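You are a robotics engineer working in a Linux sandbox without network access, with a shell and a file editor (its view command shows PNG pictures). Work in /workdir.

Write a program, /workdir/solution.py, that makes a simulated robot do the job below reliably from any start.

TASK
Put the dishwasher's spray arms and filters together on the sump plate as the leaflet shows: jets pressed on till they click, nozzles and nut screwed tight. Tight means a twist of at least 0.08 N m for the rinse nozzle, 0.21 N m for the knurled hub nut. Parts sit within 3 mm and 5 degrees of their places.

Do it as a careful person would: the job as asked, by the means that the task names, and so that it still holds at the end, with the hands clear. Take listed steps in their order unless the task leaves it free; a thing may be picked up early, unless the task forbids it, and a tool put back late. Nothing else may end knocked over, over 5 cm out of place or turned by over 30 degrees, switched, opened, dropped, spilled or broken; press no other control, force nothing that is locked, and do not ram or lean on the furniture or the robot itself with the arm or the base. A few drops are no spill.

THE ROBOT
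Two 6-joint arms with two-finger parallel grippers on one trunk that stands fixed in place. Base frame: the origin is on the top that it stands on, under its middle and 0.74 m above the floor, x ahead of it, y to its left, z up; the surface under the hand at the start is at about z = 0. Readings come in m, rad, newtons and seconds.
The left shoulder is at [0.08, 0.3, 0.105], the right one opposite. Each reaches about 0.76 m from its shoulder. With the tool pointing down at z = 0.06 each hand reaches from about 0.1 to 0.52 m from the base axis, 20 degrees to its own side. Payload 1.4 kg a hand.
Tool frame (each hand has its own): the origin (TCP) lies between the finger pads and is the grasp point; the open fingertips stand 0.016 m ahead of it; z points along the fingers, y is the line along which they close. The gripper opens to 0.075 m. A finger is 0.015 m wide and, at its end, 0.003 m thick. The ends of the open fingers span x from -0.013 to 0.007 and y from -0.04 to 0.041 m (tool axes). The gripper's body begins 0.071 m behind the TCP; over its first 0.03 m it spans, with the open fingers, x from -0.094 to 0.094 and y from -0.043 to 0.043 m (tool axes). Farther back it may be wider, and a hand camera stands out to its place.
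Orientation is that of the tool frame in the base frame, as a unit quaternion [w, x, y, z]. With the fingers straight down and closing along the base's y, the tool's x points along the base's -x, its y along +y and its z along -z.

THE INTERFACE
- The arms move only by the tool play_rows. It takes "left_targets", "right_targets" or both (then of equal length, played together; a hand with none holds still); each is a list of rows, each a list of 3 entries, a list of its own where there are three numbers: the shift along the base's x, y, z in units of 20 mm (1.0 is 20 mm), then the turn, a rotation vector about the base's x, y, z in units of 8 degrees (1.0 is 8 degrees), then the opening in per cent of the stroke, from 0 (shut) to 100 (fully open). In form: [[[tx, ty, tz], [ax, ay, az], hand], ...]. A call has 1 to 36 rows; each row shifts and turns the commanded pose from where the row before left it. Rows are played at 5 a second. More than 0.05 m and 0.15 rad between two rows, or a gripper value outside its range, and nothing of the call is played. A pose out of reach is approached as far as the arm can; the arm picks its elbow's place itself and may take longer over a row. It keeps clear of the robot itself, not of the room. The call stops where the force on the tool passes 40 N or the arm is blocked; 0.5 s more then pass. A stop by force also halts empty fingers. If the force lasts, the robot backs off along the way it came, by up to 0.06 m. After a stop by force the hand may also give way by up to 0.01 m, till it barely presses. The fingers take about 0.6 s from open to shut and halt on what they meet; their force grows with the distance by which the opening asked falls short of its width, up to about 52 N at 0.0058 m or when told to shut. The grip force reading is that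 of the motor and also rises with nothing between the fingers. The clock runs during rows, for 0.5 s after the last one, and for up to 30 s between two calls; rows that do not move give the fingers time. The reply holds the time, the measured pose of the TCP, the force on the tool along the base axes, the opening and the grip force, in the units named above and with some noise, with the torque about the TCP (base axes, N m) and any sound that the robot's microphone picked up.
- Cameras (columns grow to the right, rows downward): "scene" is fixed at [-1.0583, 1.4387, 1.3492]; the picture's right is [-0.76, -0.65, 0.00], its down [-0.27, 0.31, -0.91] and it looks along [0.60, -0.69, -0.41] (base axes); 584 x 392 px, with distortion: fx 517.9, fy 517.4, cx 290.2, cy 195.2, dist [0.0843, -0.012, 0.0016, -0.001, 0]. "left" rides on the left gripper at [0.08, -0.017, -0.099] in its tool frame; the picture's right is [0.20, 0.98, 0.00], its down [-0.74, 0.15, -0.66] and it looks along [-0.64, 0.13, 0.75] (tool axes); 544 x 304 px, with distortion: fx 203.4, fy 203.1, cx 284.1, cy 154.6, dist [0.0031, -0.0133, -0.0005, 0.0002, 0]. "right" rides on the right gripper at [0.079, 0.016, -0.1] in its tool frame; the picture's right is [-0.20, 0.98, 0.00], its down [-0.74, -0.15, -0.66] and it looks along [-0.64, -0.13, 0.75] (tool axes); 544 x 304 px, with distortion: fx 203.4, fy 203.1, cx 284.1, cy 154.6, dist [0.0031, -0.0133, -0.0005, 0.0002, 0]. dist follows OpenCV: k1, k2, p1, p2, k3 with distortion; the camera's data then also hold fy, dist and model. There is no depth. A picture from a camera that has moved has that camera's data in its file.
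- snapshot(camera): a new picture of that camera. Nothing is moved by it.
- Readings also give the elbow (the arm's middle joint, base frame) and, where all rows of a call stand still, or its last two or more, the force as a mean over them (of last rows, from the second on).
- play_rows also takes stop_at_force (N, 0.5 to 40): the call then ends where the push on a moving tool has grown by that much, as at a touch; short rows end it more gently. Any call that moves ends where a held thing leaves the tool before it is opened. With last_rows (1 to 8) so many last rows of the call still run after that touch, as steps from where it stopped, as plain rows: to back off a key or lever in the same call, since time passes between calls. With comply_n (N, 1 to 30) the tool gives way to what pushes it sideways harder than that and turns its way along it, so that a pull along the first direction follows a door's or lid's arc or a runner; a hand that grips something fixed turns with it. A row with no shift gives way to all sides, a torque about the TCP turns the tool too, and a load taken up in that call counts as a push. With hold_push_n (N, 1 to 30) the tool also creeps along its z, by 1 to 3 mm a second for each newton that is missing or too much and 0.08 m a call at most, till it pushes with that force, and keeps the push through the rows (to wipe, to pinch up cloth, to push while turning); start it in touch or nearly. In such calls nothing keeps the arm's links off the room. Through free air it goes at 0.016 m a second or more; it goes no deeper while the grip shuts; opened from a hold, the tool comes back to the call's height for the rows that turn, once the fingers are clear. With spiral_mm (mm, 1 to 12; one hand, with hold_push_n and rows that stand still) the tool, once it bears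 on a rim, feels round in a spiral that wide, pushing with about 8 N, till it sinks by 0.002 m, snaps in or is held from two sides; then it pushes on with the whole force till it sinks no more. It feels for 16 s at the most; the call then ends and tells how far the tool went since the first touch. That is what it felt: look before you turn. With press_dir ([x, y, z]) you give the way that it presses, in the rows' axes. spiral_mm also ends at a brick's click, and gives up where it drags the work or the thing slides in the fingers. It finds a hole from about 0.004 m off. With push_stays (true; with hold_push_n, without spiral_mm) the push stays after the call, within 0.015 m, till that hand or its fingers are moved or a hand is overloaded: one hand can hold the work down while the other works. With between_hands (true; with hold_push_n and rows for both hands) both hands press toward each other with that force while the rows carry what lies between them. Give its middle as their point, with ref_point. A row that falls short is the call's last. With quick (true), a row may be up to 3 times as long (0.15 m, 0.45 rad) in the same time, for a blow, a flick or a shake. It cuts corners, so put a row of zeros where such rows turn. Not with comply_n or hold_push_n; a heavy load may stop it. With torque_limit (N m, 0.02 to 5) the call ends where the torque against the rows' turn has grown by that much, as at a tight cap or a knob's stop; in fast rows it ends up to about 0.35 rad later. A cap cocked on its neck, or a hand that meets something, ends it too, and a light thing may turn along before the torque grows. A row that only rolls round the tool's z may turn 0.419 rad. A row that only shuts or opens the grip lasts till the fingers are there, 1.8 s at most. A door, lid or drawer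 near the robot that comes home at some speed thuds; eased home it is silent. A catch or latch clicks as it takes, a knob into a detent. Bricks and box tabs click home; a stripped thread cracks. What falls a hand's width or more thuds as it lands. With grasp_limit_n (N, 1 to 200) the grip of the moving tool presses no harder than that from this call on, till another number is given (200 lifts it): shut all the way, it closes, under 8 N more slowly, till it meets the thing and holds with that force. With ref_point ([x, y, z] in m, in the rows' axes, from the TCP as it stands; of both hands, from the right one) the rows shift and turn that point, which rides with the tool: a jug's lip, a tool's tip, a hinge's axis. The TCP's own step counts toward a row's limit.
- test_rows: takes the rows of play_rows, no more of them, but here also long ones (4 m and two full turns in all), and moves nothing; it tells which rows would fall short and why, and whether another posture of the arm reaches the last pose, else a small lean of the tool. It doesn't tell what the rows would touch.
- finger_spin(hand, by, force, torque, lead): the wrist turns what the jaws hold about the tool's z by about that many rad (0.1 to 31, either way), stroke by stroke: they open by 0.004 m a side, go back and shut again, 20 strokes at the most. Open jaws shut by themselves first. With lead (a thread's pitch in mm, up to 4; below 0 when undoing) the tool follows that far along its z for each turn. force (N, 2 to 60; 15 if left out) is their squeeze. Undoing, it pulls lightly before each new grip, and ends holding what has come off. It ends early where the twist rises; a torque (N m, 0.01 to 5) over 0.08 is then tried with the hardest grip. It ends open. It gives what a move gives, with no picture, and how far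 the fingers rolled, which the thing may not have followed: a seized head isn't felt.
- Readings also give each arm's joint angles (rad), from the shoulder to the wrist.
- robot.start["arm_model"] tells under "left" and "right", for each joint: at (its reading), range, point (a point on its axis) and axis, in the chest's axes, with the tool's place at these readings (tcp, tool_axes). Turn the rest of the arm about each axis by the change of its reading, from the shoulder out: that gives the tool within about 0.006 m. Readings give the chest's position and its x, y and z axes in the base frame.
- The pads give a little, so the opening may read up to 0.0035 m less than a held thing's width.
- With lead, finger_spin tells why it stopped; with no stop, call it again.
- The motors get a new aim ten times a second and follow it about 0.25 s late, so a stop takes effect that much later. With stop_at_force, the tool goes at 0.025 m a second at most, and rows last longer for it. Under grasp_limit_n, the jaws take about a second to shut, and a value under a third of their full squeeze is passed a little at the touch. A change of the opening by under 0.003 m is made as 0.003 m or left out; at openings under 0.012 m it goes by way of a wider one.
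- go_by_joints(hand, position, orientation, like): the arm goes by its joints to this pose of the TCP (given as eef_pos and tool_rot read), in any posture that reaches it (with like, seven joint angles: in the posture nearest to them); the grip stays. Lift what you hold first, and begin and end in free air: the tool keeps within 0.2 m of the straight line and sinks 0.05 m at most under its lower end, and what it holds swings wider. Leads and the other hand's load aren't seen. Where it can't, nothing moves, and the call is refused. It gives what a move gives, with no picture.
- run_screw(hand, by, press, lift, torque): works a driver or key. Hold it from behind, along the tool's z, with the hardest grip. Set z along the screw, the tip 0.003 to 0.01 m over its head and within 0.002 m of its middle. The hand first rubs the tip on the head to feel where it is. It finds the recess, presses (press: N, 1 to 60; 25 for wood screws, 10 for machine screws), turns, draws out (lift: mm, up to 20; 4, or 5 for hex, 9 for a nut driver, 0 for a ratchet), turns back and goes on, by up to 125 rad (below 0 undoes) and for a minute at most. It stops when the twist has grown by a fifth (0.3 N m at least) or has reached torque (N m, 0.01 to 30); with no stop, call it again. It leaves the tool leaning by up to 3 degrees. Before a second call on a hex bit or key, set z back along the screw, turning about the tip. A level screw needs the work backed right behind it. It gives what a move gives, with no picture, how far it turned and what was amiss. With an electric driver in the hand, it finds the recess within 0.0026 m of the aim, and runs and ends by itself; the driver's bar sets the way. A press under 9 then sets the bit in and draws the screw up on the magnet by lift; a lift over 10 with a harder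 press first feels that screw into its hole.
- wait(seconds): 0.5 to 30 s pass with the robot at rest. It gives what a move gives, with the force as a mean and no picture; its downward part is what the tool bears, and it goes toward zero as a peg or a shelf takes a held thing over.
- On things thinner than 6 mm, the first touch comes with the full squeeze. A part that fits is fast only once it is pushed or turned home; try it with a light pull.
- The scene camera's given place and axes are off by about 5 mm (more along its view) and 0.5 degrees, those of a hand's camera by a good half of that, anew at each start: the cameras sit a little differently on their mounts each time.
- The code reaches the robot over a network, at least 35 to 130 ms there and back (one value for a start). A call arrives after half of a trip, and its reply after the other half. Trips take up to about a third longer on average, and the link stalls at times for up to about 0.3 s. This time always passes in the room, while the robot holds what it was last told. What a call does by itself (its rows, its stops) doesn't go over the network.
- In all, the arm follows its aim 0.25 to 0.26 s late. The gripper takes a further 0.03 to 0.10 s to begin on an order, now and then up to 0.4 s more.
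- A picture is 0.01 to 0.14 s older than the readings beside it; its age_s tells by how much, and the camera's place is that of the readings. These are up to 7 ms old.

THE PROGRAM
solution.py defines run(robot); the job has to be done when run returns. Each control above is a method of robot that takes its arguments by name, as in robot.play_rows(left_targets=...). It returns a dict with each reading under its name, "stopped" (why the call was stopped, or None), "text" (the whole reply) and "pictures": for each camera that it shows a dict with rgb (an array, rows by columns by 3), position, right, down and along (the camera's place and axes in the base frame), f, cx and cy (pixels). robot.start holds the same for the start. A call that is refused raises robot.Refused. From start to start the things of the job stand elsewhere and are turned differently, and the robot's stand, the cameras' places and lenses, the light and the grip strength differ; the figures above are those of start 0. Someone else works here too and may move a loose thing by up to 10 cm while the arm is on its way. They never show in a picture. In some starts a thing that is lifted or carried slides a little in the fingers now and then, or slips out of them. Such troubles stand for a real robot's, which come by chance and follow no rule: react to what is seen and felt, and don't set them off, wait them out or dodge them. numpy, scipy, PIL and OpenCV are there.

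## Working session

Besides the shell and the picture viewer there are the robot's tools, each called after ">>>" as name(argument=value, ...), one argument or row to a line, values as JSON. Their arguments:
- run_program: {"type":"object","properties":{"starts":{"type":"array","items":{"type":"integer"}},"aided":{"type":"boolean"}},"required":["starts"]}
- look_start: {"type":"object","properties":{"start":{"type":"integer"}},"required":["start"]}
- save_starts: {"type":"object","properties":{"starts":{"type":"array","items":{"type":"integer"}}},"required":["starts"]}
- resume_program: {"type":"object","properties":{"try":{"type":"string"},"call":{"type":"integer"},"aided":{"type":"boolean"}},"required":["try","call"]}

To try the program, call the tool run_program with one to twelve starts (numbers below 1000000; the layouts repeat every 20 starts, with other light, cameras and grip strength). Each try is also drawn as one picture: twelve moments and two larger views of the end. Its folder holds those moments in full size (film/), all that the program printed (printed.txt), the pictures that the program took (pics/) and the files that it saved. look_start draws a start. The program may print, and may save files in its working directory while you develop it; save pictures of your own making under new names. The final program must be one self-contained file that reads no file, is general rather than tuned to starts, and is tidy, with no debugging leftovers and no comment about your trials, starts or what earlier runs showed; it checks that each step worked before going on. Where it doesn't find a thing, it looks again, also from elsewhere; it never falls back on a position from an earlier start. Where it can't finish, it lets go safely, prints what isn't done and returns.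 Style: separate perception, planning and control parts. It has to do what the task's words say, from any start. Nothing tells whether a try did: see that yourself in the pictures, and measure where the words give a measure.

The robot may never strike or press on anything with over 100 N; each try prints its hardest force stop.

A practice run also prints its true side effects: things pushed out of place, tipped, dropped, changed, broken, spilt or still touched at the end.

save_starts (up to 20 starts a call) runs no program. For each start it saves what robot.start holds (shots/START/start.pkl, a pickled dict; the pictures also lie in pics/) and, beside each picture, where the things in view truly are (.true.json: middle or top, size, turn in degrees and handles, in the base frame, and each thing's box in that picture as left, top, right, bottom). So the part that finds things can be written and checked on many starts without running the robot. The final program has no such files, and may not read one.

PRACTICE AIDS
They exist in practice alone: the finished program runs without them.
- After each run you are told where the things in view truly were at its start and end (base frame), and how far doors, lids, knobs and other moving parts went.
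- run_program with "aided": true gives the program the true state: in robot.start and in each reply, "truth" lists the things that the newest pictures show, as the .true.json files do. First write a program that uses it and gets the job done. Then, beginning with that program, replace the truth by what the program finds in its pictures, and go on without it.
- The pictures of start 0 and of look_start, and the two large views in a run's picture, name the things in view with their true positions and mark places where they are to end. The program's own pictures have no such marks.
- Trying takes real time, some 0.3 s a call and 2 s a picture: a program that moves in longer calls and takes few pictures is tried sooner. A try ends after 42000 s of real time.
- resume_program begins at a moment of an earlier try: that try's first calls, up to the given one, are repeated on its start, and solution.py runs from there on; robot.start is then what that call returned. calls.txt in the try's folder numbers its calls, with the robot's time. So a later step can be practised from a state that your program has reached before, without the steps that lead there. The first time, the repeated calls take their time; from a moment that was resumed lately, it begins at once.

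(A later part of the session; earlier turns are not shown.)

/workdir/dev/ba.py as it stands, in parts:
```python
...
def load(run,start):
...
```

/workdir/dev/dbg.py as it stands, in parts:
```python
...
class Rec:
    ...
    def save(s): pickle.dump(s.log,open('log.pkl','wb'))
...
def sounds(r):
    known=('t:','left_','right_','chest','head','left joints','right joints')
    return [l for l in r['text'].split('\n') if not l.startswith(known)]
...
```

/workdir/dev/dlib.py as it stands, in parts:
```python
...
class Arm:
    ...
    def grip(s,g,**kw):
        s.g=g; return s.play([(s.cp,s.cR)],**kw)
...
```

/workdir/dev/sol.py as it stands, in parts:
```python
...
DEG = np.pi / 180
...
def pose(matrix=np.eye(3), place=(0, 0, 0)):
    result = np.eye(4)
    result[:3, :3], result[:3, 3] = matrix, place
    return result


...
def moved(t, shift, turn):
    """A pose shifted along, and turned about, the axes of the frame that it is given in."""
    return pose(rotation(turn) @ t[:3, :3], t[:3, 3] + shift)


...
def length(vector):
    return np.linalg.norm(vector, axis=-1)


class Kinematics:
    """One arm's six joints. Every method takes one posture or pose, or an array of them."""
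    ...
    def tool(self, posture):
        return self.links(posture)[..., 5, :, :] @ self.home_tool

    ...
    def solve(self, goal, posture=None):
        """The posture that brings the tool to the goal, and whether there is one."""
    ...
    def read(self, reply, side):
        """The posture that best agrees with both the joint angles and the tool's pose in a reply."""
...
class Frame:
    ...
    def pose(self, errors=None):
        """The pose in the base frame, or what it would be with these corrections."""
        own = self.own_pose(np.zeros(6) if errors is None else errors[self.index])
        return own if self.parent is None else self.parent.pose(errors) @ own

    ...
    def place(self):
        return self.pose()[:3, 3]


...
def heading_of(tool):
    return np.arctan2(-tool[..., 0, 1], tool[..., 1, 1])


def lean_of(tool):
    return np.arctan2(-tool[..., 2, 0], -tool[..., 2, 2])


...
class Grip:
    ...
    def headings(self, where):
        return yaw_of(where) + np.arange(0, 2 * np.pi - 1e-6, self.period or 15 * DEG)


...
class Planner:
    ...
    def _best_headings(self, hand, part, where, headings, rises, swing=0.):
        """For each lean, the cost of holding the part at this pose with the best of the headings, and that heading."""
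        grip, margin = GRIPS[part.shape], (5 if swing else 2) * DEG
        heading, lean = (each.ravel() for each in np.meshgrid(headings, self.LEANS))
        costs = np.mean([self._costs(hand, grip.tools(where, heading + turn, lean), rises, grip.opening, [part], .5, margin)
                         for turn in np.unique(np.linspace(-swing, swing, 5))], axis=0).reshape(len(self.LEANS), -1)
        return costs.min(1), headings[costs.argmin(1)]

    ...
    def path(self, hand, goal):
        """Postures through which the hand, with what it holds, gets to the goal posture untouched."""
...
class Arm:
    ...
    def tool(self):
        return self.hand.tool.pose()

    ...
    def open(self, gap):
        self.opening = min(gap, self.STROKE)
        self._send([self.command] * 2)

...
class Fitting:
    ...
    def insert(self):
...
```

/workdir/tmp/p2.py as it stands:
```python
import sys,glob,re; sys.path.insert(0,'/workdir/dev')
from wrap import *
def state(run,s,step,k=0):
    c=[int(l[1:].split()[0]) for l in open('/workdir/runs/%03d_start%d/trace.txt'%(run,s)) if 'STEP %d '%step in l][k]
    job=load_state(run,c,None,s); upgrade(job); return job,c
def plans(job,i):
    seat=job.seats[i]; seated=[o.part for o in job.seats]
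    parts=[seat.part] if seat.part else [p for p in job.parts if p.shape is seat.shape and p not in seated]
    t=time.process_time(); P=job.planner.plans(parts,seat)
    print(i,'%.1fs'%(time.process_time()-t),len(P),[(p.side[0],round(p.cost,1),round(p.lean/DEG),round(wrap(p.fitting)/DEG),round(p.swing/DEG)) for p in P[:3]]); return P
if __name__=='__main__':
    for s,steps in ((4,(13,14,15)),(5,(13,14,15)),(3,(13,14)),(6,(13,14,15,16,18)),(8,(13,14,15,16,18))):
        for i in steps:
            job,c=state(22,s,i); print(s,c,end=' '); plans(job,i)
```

```bash
cd /workdir && cat > tmp/a6.py <<'E'
"""a6.py run start a b: joints' margins, gap, force per call"""
import sys; sys.path.insert(0,'/workdir/dev')
from dbg import *
import os
run,s,a,b=map(int,sys.argv[1:5]); d='/workdir/runs/%03d_start%d'%(run,s)
log=pickle.load(open(d+'/log.pkl','rb')); first=int(open(d+'/first.txt').read()) if os.path.exists(d+'/first.txt') else 0
st=pickle.load(open('/workdir/runs/024_start9/log.pkl','rb'))[0][2]; K={h:Kinematics(st,h) for h in ('left','right')}
for i in range(a,b):
    n,k,r=log[i-first]
    if n=='snapshot': print(i,'snap'); continue
    side='left' if 'left_targets' in k else 'right'; q=np.array(r[side+'_joint angles'])[K[side].joints]
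    T=K[side].tool(q); tr=[t for t in r.get('truth',[]) if t['name']==(sys.argv+['rinse arm'])[5]]
    print(i,side[0],len(k[side+'_targets']),'q',np.round(q/DEG).astype(int),'gap %.0f'%(1e3*r[side+'_finger_gap']),'F',np.round(r[side+'_wrist_force']).astype(int),'T%.2f'%r[side+'_torque'][2],np.round(T[:3,3]).astype(int),'h%.0f l%.0f'%(heading_of(T)/DEG,lean_of(T)/DEG),*['y%s t%s'%(t['yaw'],t['tilt']) for t in tr[:1]],' '.join(x[:90] for x in sounds(r) if 'so far' not in x))
if a==0: print(K['right'].limits/DEG)
E
python3 tmp/a6.py 24 18 0 0; python3 tmp/a6.py 24 18 726 730; python3 tmp/a6.py 24 18 756 778;  grep -E "STEP| tight|placed" runs/024_start18/trace.txt | sed -n '/STEP 15 /,/STEP 17 /p' | tail -7 | sed -E 's/ +/ /g' | cut -c1-330
```

```text
[[-148.  173.]
 [ -88.  118.]
 [   2.  175.]
 [ -88.   88.]
 [   2.  178.]
 [-118.  118.]]
726 snap
727 r 4 q [-33 -25 144  27  73 -27] gap 16 F [ 0  1 -3] T0.01 [ 291 -414   61] h-2 l38 y32.0 t0 
728 r 21 q [ 37  47  32  77  58 -65] gap 16 F [-6 -2 -5] T-0.05 [445  55 169] h106 l38 y32.0 t0 
729 r 3 q [ 37  47  31  77  58 -65] gap 16 F [-5 -4 -5] T0.00 [445  55 170] h106 l38 y32.0 t0 
756 r 2 q [ 42  45  35  78  74 -41] gap 16 F [0 0 0] T0.01 [421  46 159] h85 l28 y32.0 t0 
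757 r 2 q [ 42  44  35  77  73 -42] gap 16 F [6 4 3] T0.01 [420  47 166] h86 l28 y32.0 t0 
758 r 7 q [ 42  42  41  73  74 -41] gap 16 F [3 3 3] T0.01 [421  46 153] h85 l28 y32.0 t0 
759 snap
760 r 12 q [ 46  41  45  70 106  38] gap 16 F [-1 -2  0] T0.05 [420  46 150] h6 l29 y29.0 t1 
761 r 2 q [ 46  41  45  71 106  38] gap 26 F [-2 -4 -1] T0.04 [418  46 150] h6 l28 y29.0 t2 
762 r 12 q [ 41  44  39  75  73 -42] gap 26 F [-5 -2 -2] T-0.01 [422  43 145] h86 l27 y30.0 t2 
763 snap
764 r 2 q [ 41  47  34  78  73 -42] gap 26 F [-6 -5 -4] T0.01 [425  42 147] h85 l27 y30.0 t2 
765 r 3 q [ 41  47  33  79  73 -41] gap 18 F [-7 -4  0] T0.02 [425  43 149] h85 l27 y30.0 t2 
766 r 12 q [ 45  41  45  70 105  37] gap 18 F [-3 -4  1] T-0.01 [423  42 145] h5 l28 y27.0 t4 
767 r 2 q [ 45  41  45  70 105  37] gap 26 F [-1 -1  0] T0.05 [422  43 145] h6 l28 y27.0 t5 
768 r 12 q [ 40  44  40  75  72 -43] gap 26 F [-4 -4 -1] T-0.02 [424  39 147] h86 l27 y27.0 t5 
769 snap
770 r 2 q [ 40  50  28  77  72 -42] gap 26 F [-7 -4 -5] T0.00 [446  55 157] h85 l31 y23.0 t3 
771 r 5 q [ 40  51  28  77  72 -43] gap 26 F [2 2 0] T0.04 [444  53 144] h86 l29 y23.0 t5 
772 r 3 q [ 40  50  30  78  72 -43] gap 0 F [-2  0 -2] T-0.01 [439  49 142] h86 l28 y23.0 t5 
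773 r 2 q [ 40  50  30  77  72 -43] gap 0 F [5 5 2] T-0.01 [443  51 143] h85 l29 y23.0 t2 
774 r 2 q [ 40  50  30  77  72 -43] gap 26 F [-4 -2 -1] T-0.01 [442  50 144] h86 l29 y23.0 t5 
775 r 2 q [ 40  53  21  73  72 -43] gap 26 F [-7 -5 -6] T0.00 [470  72 167] h85 l35 y23.0 t5 
776 r 32 q [ 39  56  24  73  72 -43] gap 26 F [4 4 1] T0.00 [472  68 126] h85 l32 y23.0 t5 stopped in row 2 (right hand): the force on the tool passed its limit at 40 N (the reading
777 r 33 q [-61 -27 113  70  87  -8] gap 26 F [1 0 2] T-0.01 [ 161 -471  180] h-52 l24 y23.0 t5 
[776 1286s] STEP 15 rinse nozzle cpu 145
[814 1362s] tight 0.23 after 558 -60/0.06/34 -59/0.03/34 -59/0.01/34 30/0.12/29 
[818 1366s] placed [ -0.11 -0.35 0.13 0.29 0.17 -26.43] fit 0.45/1.00 on 0.36/0.13 support [-0.8 2.92 32.32] (true [334. -23.] z[ 98. 138.] yaw 32.0 tilt 4)
[818 1366s] STEP 16 rinse nozzle cpu 150
[919 1562s] tight 0.27 after 1091 -61/0.04/33 -60/0.10/34 -60/0.03/34 -59/0.08/33 -60/0.07/33 -59/0.03/32 -60/0.04/31 -59/0.07/30 -59/0.18/27 53/0.02/28 
[923 1566s] placed [ 0.26 0.03 0.25 -0.09 0.23 70.26] fit 0.45/1.00 on 0.36/0.60 support [ 0. -0.09 35.32] (true [333. -24.] z[106. 128.] yaw 34.0 tilt 0)
[923 1566s] STEP 17 top collar cpu 163
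```

```bash
cd /workdir && cat > tmp/a7.py <<'E'
"""a7.py run start a b: summed rows against the measured pose"""
import sys; sys.path.insert(0,'/workdir/dev')
from dbg import *
run,s,a,b=map(int,sys.argv[1:5]); d='/workdir/runs/%03d_start%d'%(run,s)
log=pickle.load(open(d+'/log.pkl','rb')); st=log[0][2]; K={h:Kinematics(st,h) for h in ('left','right')}
C={h:K[h].tool(K[h].read(st,h)) for h in K}
for i,(n,k,r) in enumerate(log[:b]):
    if n!='play_rows': continue
    h='left' if 'left_targets' in k else 'right'; C0=C[h]
    for sh,tu,g in k[h+'_targets']: C[h]=moved(C[h],np.array(sh)*20,np.array(tu)*8*DEG)
    q=K[h].read(r,h); T=K[h].tool(q)
    if i>=a:
        qc,ok=K[h].solve(C[h],q)
        print(i,h[0],len(k[h+'_targets']),'cmd',np.round(C[h][:3,3]),'meas-cmd',np.round(T[:3,3]-C[h][:3,3],1),'q3 %.0f'%(q[2]/DEG),'dq mrad',np.round((q-qc)*1e3).astype(int),ok)
    if r['stopped']: C[h]=T
E
python3 tmp/a7.py 24 18 724 731; python3 tmp/a7.py 24 18 742 777 | awk 'NR%2==0 || NR>20'
```

```text
724 r 2 cmd [ 292. -413.   34.] meas-cmd [-0.7 -0.4 -0.3] q3 148 dq mrad [ 2  7 -9 12  8  4] True
725 r 3 cmd [ 292. -413.   34.] meas-cmd [-0.2 -0.8 -0.1] q3 148 dq mrad [ 2  8 -8  8  8  4] True
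727 r 4 cmd [ 293. -414.   65.] meas-cmd [-2.2  0.2 -5.2] q3 144 dq mrad [ 1  9 10 -5  8  1] True
728 r 21 cmd [421.  42. 163.] meas-cmd [24.1 12.5  6. ] q3 32 dq mrad [  -5  -21   45 -145   12    5] True
729 r 3 cmd [421.  42. 163.] meas-cmd [24.4 12.8  7.2] q3 31 dq mrad [  -5  -21   41 -145   12    4] True
730 r 22 cmd [ 291. -414.   62.] meas-cmd [ 0.7  0.2 -0.4] q3 144 dq mrad [ 5  9 -6  4  4 -2] True
744 r 21 cmd [418.  47. 165.] meas-cmd [12.3  5.7  5.1] q3 30 dq mrad [ -5 -17  27 -73   8   3] True
748 r 2 cmd [421.  50. 166.] meas-cmd [ 3.2 -0.6  2.6] q3 31 dq mrad [ -3  -8   7 -14   6  -1] True
750 r 2 cmd [421.  50. 166.] meas-cmd [ 0.8 -1.8 -5.6] q3 32 dq mrad [-2  9  3  3  6  1] True
753 r 2 cmd [423.  51. 160.] meas-cmd [-1.1 -1.6  2.8] q3 34 dq mrad [  1 -19  23  -9   6   3] True
755 r 2 cmd [420.  48. 164.] meas-cmd [-0.1 -1.5 -8.7] q3 35 dq mrad [ 0 12  9  2  7  0] True
757 r 2 cmd [420.  49. 167.] meas-cmd [ 0.1 -1.3 -0.3] q3 35 dq mrad [ 1 -4  6  0  9 -1] True
760 r 12 cmd [416.  49. 145.] meas-cmd [ 3.1 -2.5  4.2] q3 45 dq mrad [ -9  -8   0  -4  -4 -11] True
762 r 12 cmd [421.  45. 144.] meas-cmd [ 0.3 -1.1  1.5] q3 39 dq mrad [  2 -21  32 -21  12   5] True
765 r 3 cmd [424.  43. 144.] meas-cmd [0.2 0.6 3.7] q3 33 dq mrad [  2 -17  18 -16   5   4] True
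767 r 2 cmd [419.  44. 141.] meas-cmd [ 3.4 -1.5  4.1] q3 45 dq mrad [ -6  -9   3 -11   1  -8] True
768 r 12 cmd [424.  40. 143.] meas-cmd [ 0.1 -1.   3.2] q3 40 dq mrad [  2 -27  36 -25  13   4] True
770 r 2 cmd [427.  39. 138.] meas-cmd [19.6 15.9 18.8] q3 28 dq mrad [   1  -46   42 -137    6   -3] True
771 r 5 cmd [424.  38. 145.] meas-cmd [19.6 14.7 -0.9] q3 28 dq mrad [  -2    5   17 -111    3   -1] True
772 r 3 cmd [424.  38. 145.] meas-cmd [14.3 10.4 -2.8] q3 30 dq mrad [  -1  -13   52 -104    4    0] True
773 r 2 cmd [438.  50. 144.] meas-cmd [ 4.7  0.5 -0.1] q3 30 dq mrad [ -2 -23  49 -47   9   1] True
774 r 2 cmd [438.  50. 144.] meas-cmd [ 3.7 -0.2  0.1] q3 30 dq mrad [ -2 -26  53 -44  10   0] True
775 r 2 cmd [441.  51. 151.] meas-cmd [28.7 21.6 16.7] q3 21 dq mrad [  -1  -83  152 -247    8    0] False
776 r 32 cmd [ 164. -466.  177.] meas-cmd [307.9 533.5 -50.8] q3 24 dq mrad [ 1704  1476 -1582    68  -280  -650] True
```

```bash
cd /workdir && cat > tmp/a8.py <<'E'
import sys,glob; sys.path.insert(0,'/workdir/dev')
from dbg import *
R=[]
for d in sorted(glob.glob('/workdir/runs/02[24]_*')):
    log=pickle.load(open(d+'/log.pkl','rb')); st=log[0][2]; K={h:Kinematics(st,h) for h in ('left','right')}
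    C={h:K[h].tool(K[h].read(st,h)) for h in K}
    for i,(n,k,r) in enumerate(log):
        if n!='play_rows': continue
        h='left' if 'left_targets' in k else 'right'
        for sh,tu,g in k[h+'_targets']: C[h]=moved(C[h],np.array(sh)*20,np.array(tu)*8*DEG)
        q=K[h].read(r,h); T=K[h].tool(q)
        if r['stopped']: C[h]=T; continue
        qc,ok=K[h].solve(C[h],q)
        R.append([int(d[-20:].split('/')[-1][:3]),int(d.split('start')[-1]),i,h=='left',*qc/DEG,*(q-qc)*1e3,length(T[:3,3]-C[h][:3,3]),'out of reach' in r['text'] or 'would meet' in r['text'],r[h+'_finger_gap']*1e3])
R=np.array(R,float); np.save('/workdir/tmp/dq.npy',R)
E
python3 tmp/a8.py; python3 - <<'E'
import numpy as np
np.set_printoptions(suppress=True,linewidth=200,precision=0)
R=np.load('/workdir/tmp/dq.npy'); q=R[:,4:10]; dq=R[:,10:16]
print('rows: q3 bins, cols: q4 bins; n / median dq4 / 5th pct dq4')
e4=[50,65,70,75,78,81,84,86,90]
print('      ',e4)
for a,b in zip([0,25,30,35,40,50,60,80,110],[25,30,35,40,50,60,80,110,180]):
    out=[]
    for c,d in zip(e4,e4[1:]):
        m=(q[:,2]>=a)&(q[:,2]<b)&(q[:,3]>=c)&(q[:,3]<d)
        out.append('%4d/%4d/%4d'%(m.sum(),np.median(dq[m,3]),np.percentile(dq[m,3],5)) if m.any() else ' '*14)
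    print('%3d'%a,'|'.join(out))
m=(np.abs(dq).max(1)>70); print(m.sum()); print(R[m][:40])
E
```

```text
rows: q3 bins, cols: q4 bins; n / median dq4 / 5th pct dq4
       [50, 65, 70, 75, 78, 81, 84, 86, 90]
  0               |              |              |              |   4/ -27/-102|   5/ -72/-232|   5/ -39/ -51|  12/ -41/-189
 25    2/  -8/ -11|              |   5/ -21/ -39|   8/ -26/ -67|  12/ -39/ -70|  13/   0/-107|   7/ -34/-145|  14/ -53/ -88
 30    9/  -3/ -12|   4/ -29/ -35|  24/ -17/ -75|  17/  -6/ -95|  39/  -9/ -85|  31/  -8/ -41|   7/ -23/ -44|  11/ -62/ -81
 35   16/  -1/ -24|  20/  -9/ -30|  38/ -15/ -47|  85/  -7/ -42|  29/   1/ -37|  45/  -8/ -28|  10/ -13/ -29|              
 40  156/  -1/ -23| 177/  -4/ -25| 310/   0/ -26| 221/  -2/ -29| 129/  -8/ -41|  59/ -10/ -32|  23/  -2/ -14|  12/  -5/ -28
 50  134/   0/ -14| 182/  -4/ -26| 312/  -2/ -21| 323/  -3/ -21| 312/  -5/ -32| 122/  -4/ -18|   7/  -9/ -26|   3/  -1/  -1
 60  521/   0/ -32|1492/   1/ -16|2079/   0/ -17|1315/  -2/ -23| 540/  -2/ -18|  53/  -1/ -11|   3/ -10/ -10|   2/  -7/  -7
 80 1334/   1/ -24| 675/   1/ -12|1563/   0/ -16| 854/  -1/ -21| 457/  -3/ -17|  86/  -1/  -8|  34/  -3/  -7|  20/   0/  -8
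110  356/   0/ -28| 103/   4/  -2| 437/   1/ -11| 102/  -5/ -14|  18/   0/  -7|   8/  -5/  -9|   7/   0/  -4|              
287
[[  22.   10.  301.    0.    5.  -17.  133.   53.   85.   -7.  -13.  -41.  -60.  -73.  -31.   -7.   45.    0.   15.]
 [  22.    3.  230.    1.   41.   27.   88.   61.   88.    9.    2.  -88.  -57.    5.  -17.    2.   48.    0.   15.]
 [  22.    3.  231.    1.   41.   28.   88.   62.   88.    9.    4. -101.  -64.    1.  -23.    2.   55.    0.   15.]
 [  22.    3.  403.    1.   53.   47.   55.   75.   92.    2.   -0.  -81.  -51.   14.    6.   -3.   47.    0.   15.]
 [  22.    3.  404.    1.   53.   48.   55.   75.   92.    2.    0.  -96.  -62.   18.   10.   -2.   57.    0.   15.]
 [  22.    3.  462.    1.   56.   56.   40.   81.   93.    6.    6.  -61.  -81.   20.   15.   -1.   48.    0.   15.]
 [  22.    3.  463.    1.   56.   58.   40.   81.   93.    6.    5. -102.  -64.    5.   18.   -1.   62.    0.   15.]
 [  22.    3.  495.    1.   58.   59.   27.   83.   89.   -7.    4.   -1.  -93.   29.    6.   -0.   24.    0.   14.]
 [  22.    3.  497.    1.   58.   61.   29.   82.   89.   -7.    5.  -55.  -73.    1.    9.   -1.   46.    0.   14.]
 [  22.    3.  498.    1.   58.   61.   32.   81.   89.   -7.    5.  -77.  -54.  -17.   10.   -3.   52.    0.   14.]
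 [  22.    3.  499.    1.   58.   63.   31.   82.   89.   -7.    6. -109.  -62.  -21.   14.   -2.   69.    0.   14.]
 [  22.    3.  500.    1.   58.   60.   30.   81.   89.   -7.    6.  -39.  -72.   18.   11.    1.   37.    0.   14.]
 [  22.    4.  227.    1.   41.   27.   86.   66.   88.   10.    3.  -74.  -54.  -17.  -21.    5.   43.    0.   15.]
 [  22.    4.  295.    1.   33.   19.   98.   61.   86.    1.   -1.  -72.  -30.  -22.  -14.    0.   33.    0.   15.]
 [  22.    4.  296.    1.   33.   20.   98.   61.   86.    1.   -1.  -81.  -43.  -22.  -19.    1.   40.    0.   15.]
 [  22.    4.  330.    1.   54.   49.   51.   80.   92.    5.    0.  -77.  -40.   -7.   22.   -7.   42.    0.   15.]
 [  22.    4.  331.    1.   54.   50.   52.   80.   92.    5.    0.  -95.  -43.  -10.   26.   -7.   51.    0.   15.]
 [  22.    4.  367.    1.   56.   52.   46.   80.   95.    9.    4.  -93.  -11.  -57.   21.    3.   47.    0.   15.]
 [  22.    4.  396.    1.   57.   53.   45.   75.   90.   -3.   -0.  -72.  -23.  -69.   15.   -7.   47.    0.   15.]
 [  22.    4.  397.    1.   57.   54.   45.   75.   90.   -3.    1.  -87.  -51.  -66.   18.   -8.   61.    0.   15.]
 [  22.    4.  398.    1.   57.   55.   47.   75.   90.   -3.    2.  -99.  -65.  -73.   23.   -5.   71.    0.   15.]
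 [  22.    5.  253.    1.   53.   51.   48.   81.   93.   12.   -2.  -87.  -55.   13.   22.   -9.   50.    0.   15.]
 [  22.    5.  287.    1.   54.   54.   44.   79.   89.   -0.   -2.  -93.   -9.  -36.   14.   -7.   45.    0.   15.]
 [  22.    5.  288.    1.   55.   55.   44.   79.   89.   -0.   -2. -114.  -16.  -42.   17.   -8.   56.    0.   15.]
 [  22.    5.  289.    1.   54.   56.   45.   80.   89.   -0.   -1. -127.  -35.  -37.   20.   -7.   67.    0.   15.]
 [  22.    5.  290.    1.   55.   57.   45.   80.   89.   -0.   -4. -132.  -67.  -22.   24.   -8.   77.    0.   15.]
 [  22.    5.  291.    1.   55.   54.   43.   79.   89.   -0.   -3.  -71.  -38.    4.   14.   -7.   42.    0.   15.]
 [  22.    5.  325.    1.   57.   55.   43.   75.   90.    2.   -5.  -80.  -33.  -51.   14.  -10.   52.    0.   15.]
 [  22.    5.  326.    1.   56.   56.   44.   75.   90.    2.   -3.  -92.  -59.  -51.   17.  -10.   64.    0.   15.]
 [  22.    5.  327.    1.   57.   57.   45.   76.   90.    3.   -6. -112.  -66.  -65.   18.  -12.   76.    0.   15.]
 [  22.    5.  328.    1.   56.   58.   46.   76.   90.    3.   -4. -136.  -60.  -83.   26.  -13.   87.    0.   15.]
 [  22.    5.  329.    1.   57.   54.   44.   74.   90.    2.   -5.  -75.  -30.  -40.   17.  -10.   48.    0.   15.]
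 [  22.    5.  366.    1.   40.   26.   87.   65.   88.   18.   -2.  -77.  -39.   -7.  -21.   -3.   38.    0.   15.]
 [  22.    5.  367.    1.   40.   27.   87.   65.   88.   18.   -3.  -88.  -50.  -10.  -24.   -4.   46.    0.   15.]
 [  22.    5.  430.    1.   34.   18.  102.   60.   81.  -18.   -1.  -81.  -59.   11.    3.    2.   41.    0.   15.]
 [  22.    5.  431.    1.   35.   19.  102.   60.   81.  -18.   -0.  -92.  -66.   13.   -0.   -4.   46.    0.   15.]
 [  22.    6.  227.    1.   54.   43.   61.   70.   95.    4.    0.  -80.  -42.   43.    8.   -2.   44.    0.   15.]
 [  22.    6.  228.    1.   54.   44.   61.   70.   95.    5.    0.  -98.  -54.   65.   13.   -6.   55.    0.   15.]
 [  22.    6.  229.    1.   54.   44.   63.   69.   94.    4.    1. -100.  -71.   67.   22.   -8.   60.    0.   15.]
 [  22.    6.  265.    1.   56.   52.   44.   77.   96.    9.   -1.  -79.  -19.   17.   -2.   -4.   40.    0.   15.]]
```

```bash
cd /workdir && python3 tmp/a6.py 24 18 805 816 | cut -c1-130; sed -n '/STEP 15 /,/STEP 16 /p' runs/024_start14/trace.txt | sed -E 's/ +/ /g; s/\(true.*//' | cut -c1-200 | tail -12; grep -A1 "STEP 17" runs/024_start14/trace.txt | head -3
```

```text
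805 l 2 q [ 41  34  61  74 118  70] gap 26 F [ 3 -4  1] T0.01 [423  36 128] h31 l30 y34.0 t6 
806 l 3 q [ 41  34  61  74 118  70] gap 16 F [ 0 -1  1] T-0.01 [423  36 128] h31 l30 y34.0 t6 
807 l 18 q [ 40  25  75  57 110  47] gap 16 F [-4  2  0] T-0.04 [423  33 129] h10 l30 y32.0 t6 stopped in row 5 (left hand): the t
808 l 2 q [ 39  24  76  56 109  45] gap 16 F [ 2 -4  2] T0.14 [424  33 129] h8 l30 y32.0 t6 
809 l 2 q [ 39  23  77  54 108  43] gap 16 F [ 3 -3  3] T0.18 [424  34 130] h6 l31 y31.0 t6 
810 l 2 q [ 39  23  77  54 108  41] gap 16 F [ 1 -3  0] T0.19 [424  34 129] h5 l30 y31.0 t6 
811 l 2 q [ 39  23  78  52 107  39] gap 16 F [ 3 -5  2] T0.20 [426  31 130] h3 l31 y29.0 t6 
812 l 2 q [ 39  22  79  51 106  37] gap 16 F [ 2 -3  0] T0.27 [425  31 130] h1 l31 y29.0 t6 
813 l 2 q [ 39  22  79  51 106  37] gap 16 F [-4  1 -2] T0.12 [426  30 130] h1 l31 y29.0 t6 
814 l 3 q [ 39  21  80  51 107  41] gap 16 F [ 3 -4  1] T0.02 [424  34 131] h5 l32 y32.0 t6 
815 l 2 q [ 39  21  80  51 107  41] gap 16 F [ 0 -1  1] T0.07 [423  34 131] h5 l32 y32.0 t6 
[760 1183s] plan left cost 4.2 lean 35 take 30 fit -30 swing 60 from [413. 31. 119.]
[763 1190s] spray scan True 0.53/0.06 5.4 -> 0.53/0.06 5.4 
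[765 1192s] spray scan True 0.81/0.08 5.3 -> 0.81/0.08 5.3 
[772 1199s] took ['0.34/1.00', '0.34/1.00', 'grip'] gap 15.9 fit 0.29 in hand [ 7.88 0.21 17.5 ]
[792 1235s] TROUBLE in screw : the rinse nozzle jams before it is home
[795 1239s] STEP 15 rinse nozzle cpu 136
[795 1239s] plan left cost 3.9 lean 30 take 18 fit -42 swing 60 from [410. 36. 119.]
[798 1243s] spray scan True 0.47/0.09 3.5 -> 0.47/0.09 3.5 
[804 1249s] took ['0.33/1.00', '0.37/1.00', 'grip'] gap 15.9 fit 0.25 in hand [ 6.48 0.37 18.51]
[846 1339s] tight 0.18 after 1140 -59/0.01/29 -59/0.07/33 -60/0.06/31 -60/0.04/29 -59/0.00/32 26/0.03/27 
[850 1342s] placed [ -0.12 -0.27 0.15 0.47 0.11 -41.7 ] fit 0.37/1.00 on 0.45/0.16 support [-1.33 4.19 34.34] 
[850 1342s] STEP 16 rinse nozzle cpu 142
[958 1533s] STEP 17 top collar cpu 155
[958 1533s]   TROUBLE in fill : no hand can bring a top collar to its seat
[958 1533s] STEP 17 top collar cpu 155
```

```bash
cd /workdir && python3 tmp/a6.py 24 14 770 796 "rinse arm" | cut -c1-110 | tail -22; python3 tmp/show.py 24 18 2.5 "(130,0,410,190)" 769 779 797 803 817 && cat > tmp/p3.py <<'E'
from p2 import *
job,c=state(24,14,17); P=job.planner; seat=job.seats[17]; part=job.parts[17]; grip=GRIPS[COLLAR]
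print([(t.shape.name[-6:],t.place.round()) for t in job.scene.things if t.parent is None])
for side,hand in job.scene.hands.items():
    print(side,P._best_headings(hand,part,part.pose(),grip.headings(part.pose()),(0,30))[0],P._best_headings(hand,part,seat.pose(),grip.headings(seat.pose()),(0,seat.entry+12))[0])
E
cd tmp && python3 p3.py
```

```text
774 l 18 q [ 28  25  73  63  55 -56] gap 16 F [-2  0  0] T0.03 [412  37 139] h-91 l39 y32.0 t3 
775 l 2 q [ 28  25  73  63  56 -56] gap 26 F [-1  0  0] T0.02 [412  38 139] h-91 l38 y32.0 t4 
776 l 16 q [ 43  31  63  75 119  69] gap 26 F [-2  3 -2] T-0.04 [408  35 135] h29 l31 y32.0 t5 
777 snap
778 l 2 q [ 43  31  63  75 117  69] gap 26 F [ 0  0 -1] T0.03 [406  33 133] h29 l29 y32.0 t5 
779 l 2 q [ 42  31  63  75 117  69] gap 26 F [-1  0  1] T0.00 [408  35 133] h29 l29 y32.0 t5 
780 l 3 q [ 42  31  63  75 117  69] gap 16 F [ 1 -1  1] T-0.03 [407  35 132] h29 l29 y32.0 t5 
781 l 18 q [ 27  25  74  62  53 -57] gap 16 F [-1  0  2] T0.01 [415  37 139] h-91 l41 y29.0 t3 
782 l 2 q [ 27  26  73  63  54 -57] gap 26 F [-2  0  0] T0.03 [413  39 134] h-92 l40 y29.0 t5 
783 l 17 q [ 43  32  62  76 119  69] gap 26 F [-2  3 -2] T-0.02 [408  33 133] h29 l30 y29.0 t5 
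784 snap
785 l 2 q [ 43  33  61  76 116  69] gap 26 F [ 3 -3  1] T0.04 [410  29 129] h28 l28 y29.0 t5 
786 l 2 q [ 43  33  61  76 116  69] gap 26 F [ 3 -3  1] T-0.02 [407  32 125] h28 l28 y29.0 t5 
787 l 3 q [ 42  33  62  76 116  69] gap 16 F [ 2 -4  1] T-0.01 [407  33 125] h29 l28 y31.0 t5 
788 l 3 q [ 42  33  62  79 117  75] gap 16 F [ 2 -3  1] T-0.02 [402  40 125] h34 l28 y36.0 t5 
789 l 19 q [ 42  22  79  57 113  52] gap 16 F [-1  2 -2] T0.00 [406  33 129] h13 l31 y30.0 t4 stopped in row 5
790 l 2 q [ 42  22  78  58 113  50] gap 16 F [-1 -1 -3] T0.20 [405  37 130] h12 l31 y32.0 t2 
791 l 2 q [ 42  21  80  56 112  47] gap 16 F [ 3 -4  0] T0.25 [406  35 130] h9 l31 y30.0 t2 
792 l 2 q [ 42  21  80  56 112  48] gap 16 F [-2  1 -2] T0.11 [406  35 130] h10 l31 y30.0 t2 
793 l 2 q [ 42  21  80  56 112  48] gap 16 F [-2  1 -2] T0.07 [406  35 130] h10 l31 y30.0 t2 
794 l 2 q [ 42  21  79  57 112  48] gap 26 F [-2  1 -1] T-0.01 [404  36 130] h10 l31 y30.0 t2 
795 l 4 q [ 42  22  73  63 112  48] gap 26 F [-2  2 -1] T0.03 [402  38 154] h10 l31 y31.0 t3 
[(' plate', array([321., -22.,   0.])), ('tray', array([350., 290.,  -1.])), ('tray', array([ 348., -336.,    0.])), ('collar', array([ 382., -352.,    3.])), ('ub nut', array([ 362., -408.,    3.]))]
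left [inf inf inf inf inf inf inf inf inf inf inf] [ inf  inf  inf 3.27 3.03 3.08 3.35 3.73 4.19 4.73 5.32]
right [inf inf inf inf inf inf inf inf inf inf inf] [ inf  inf 2.81 2.26 2.36 2.65 3.   3.41 3.88 4.42 5.02]
```

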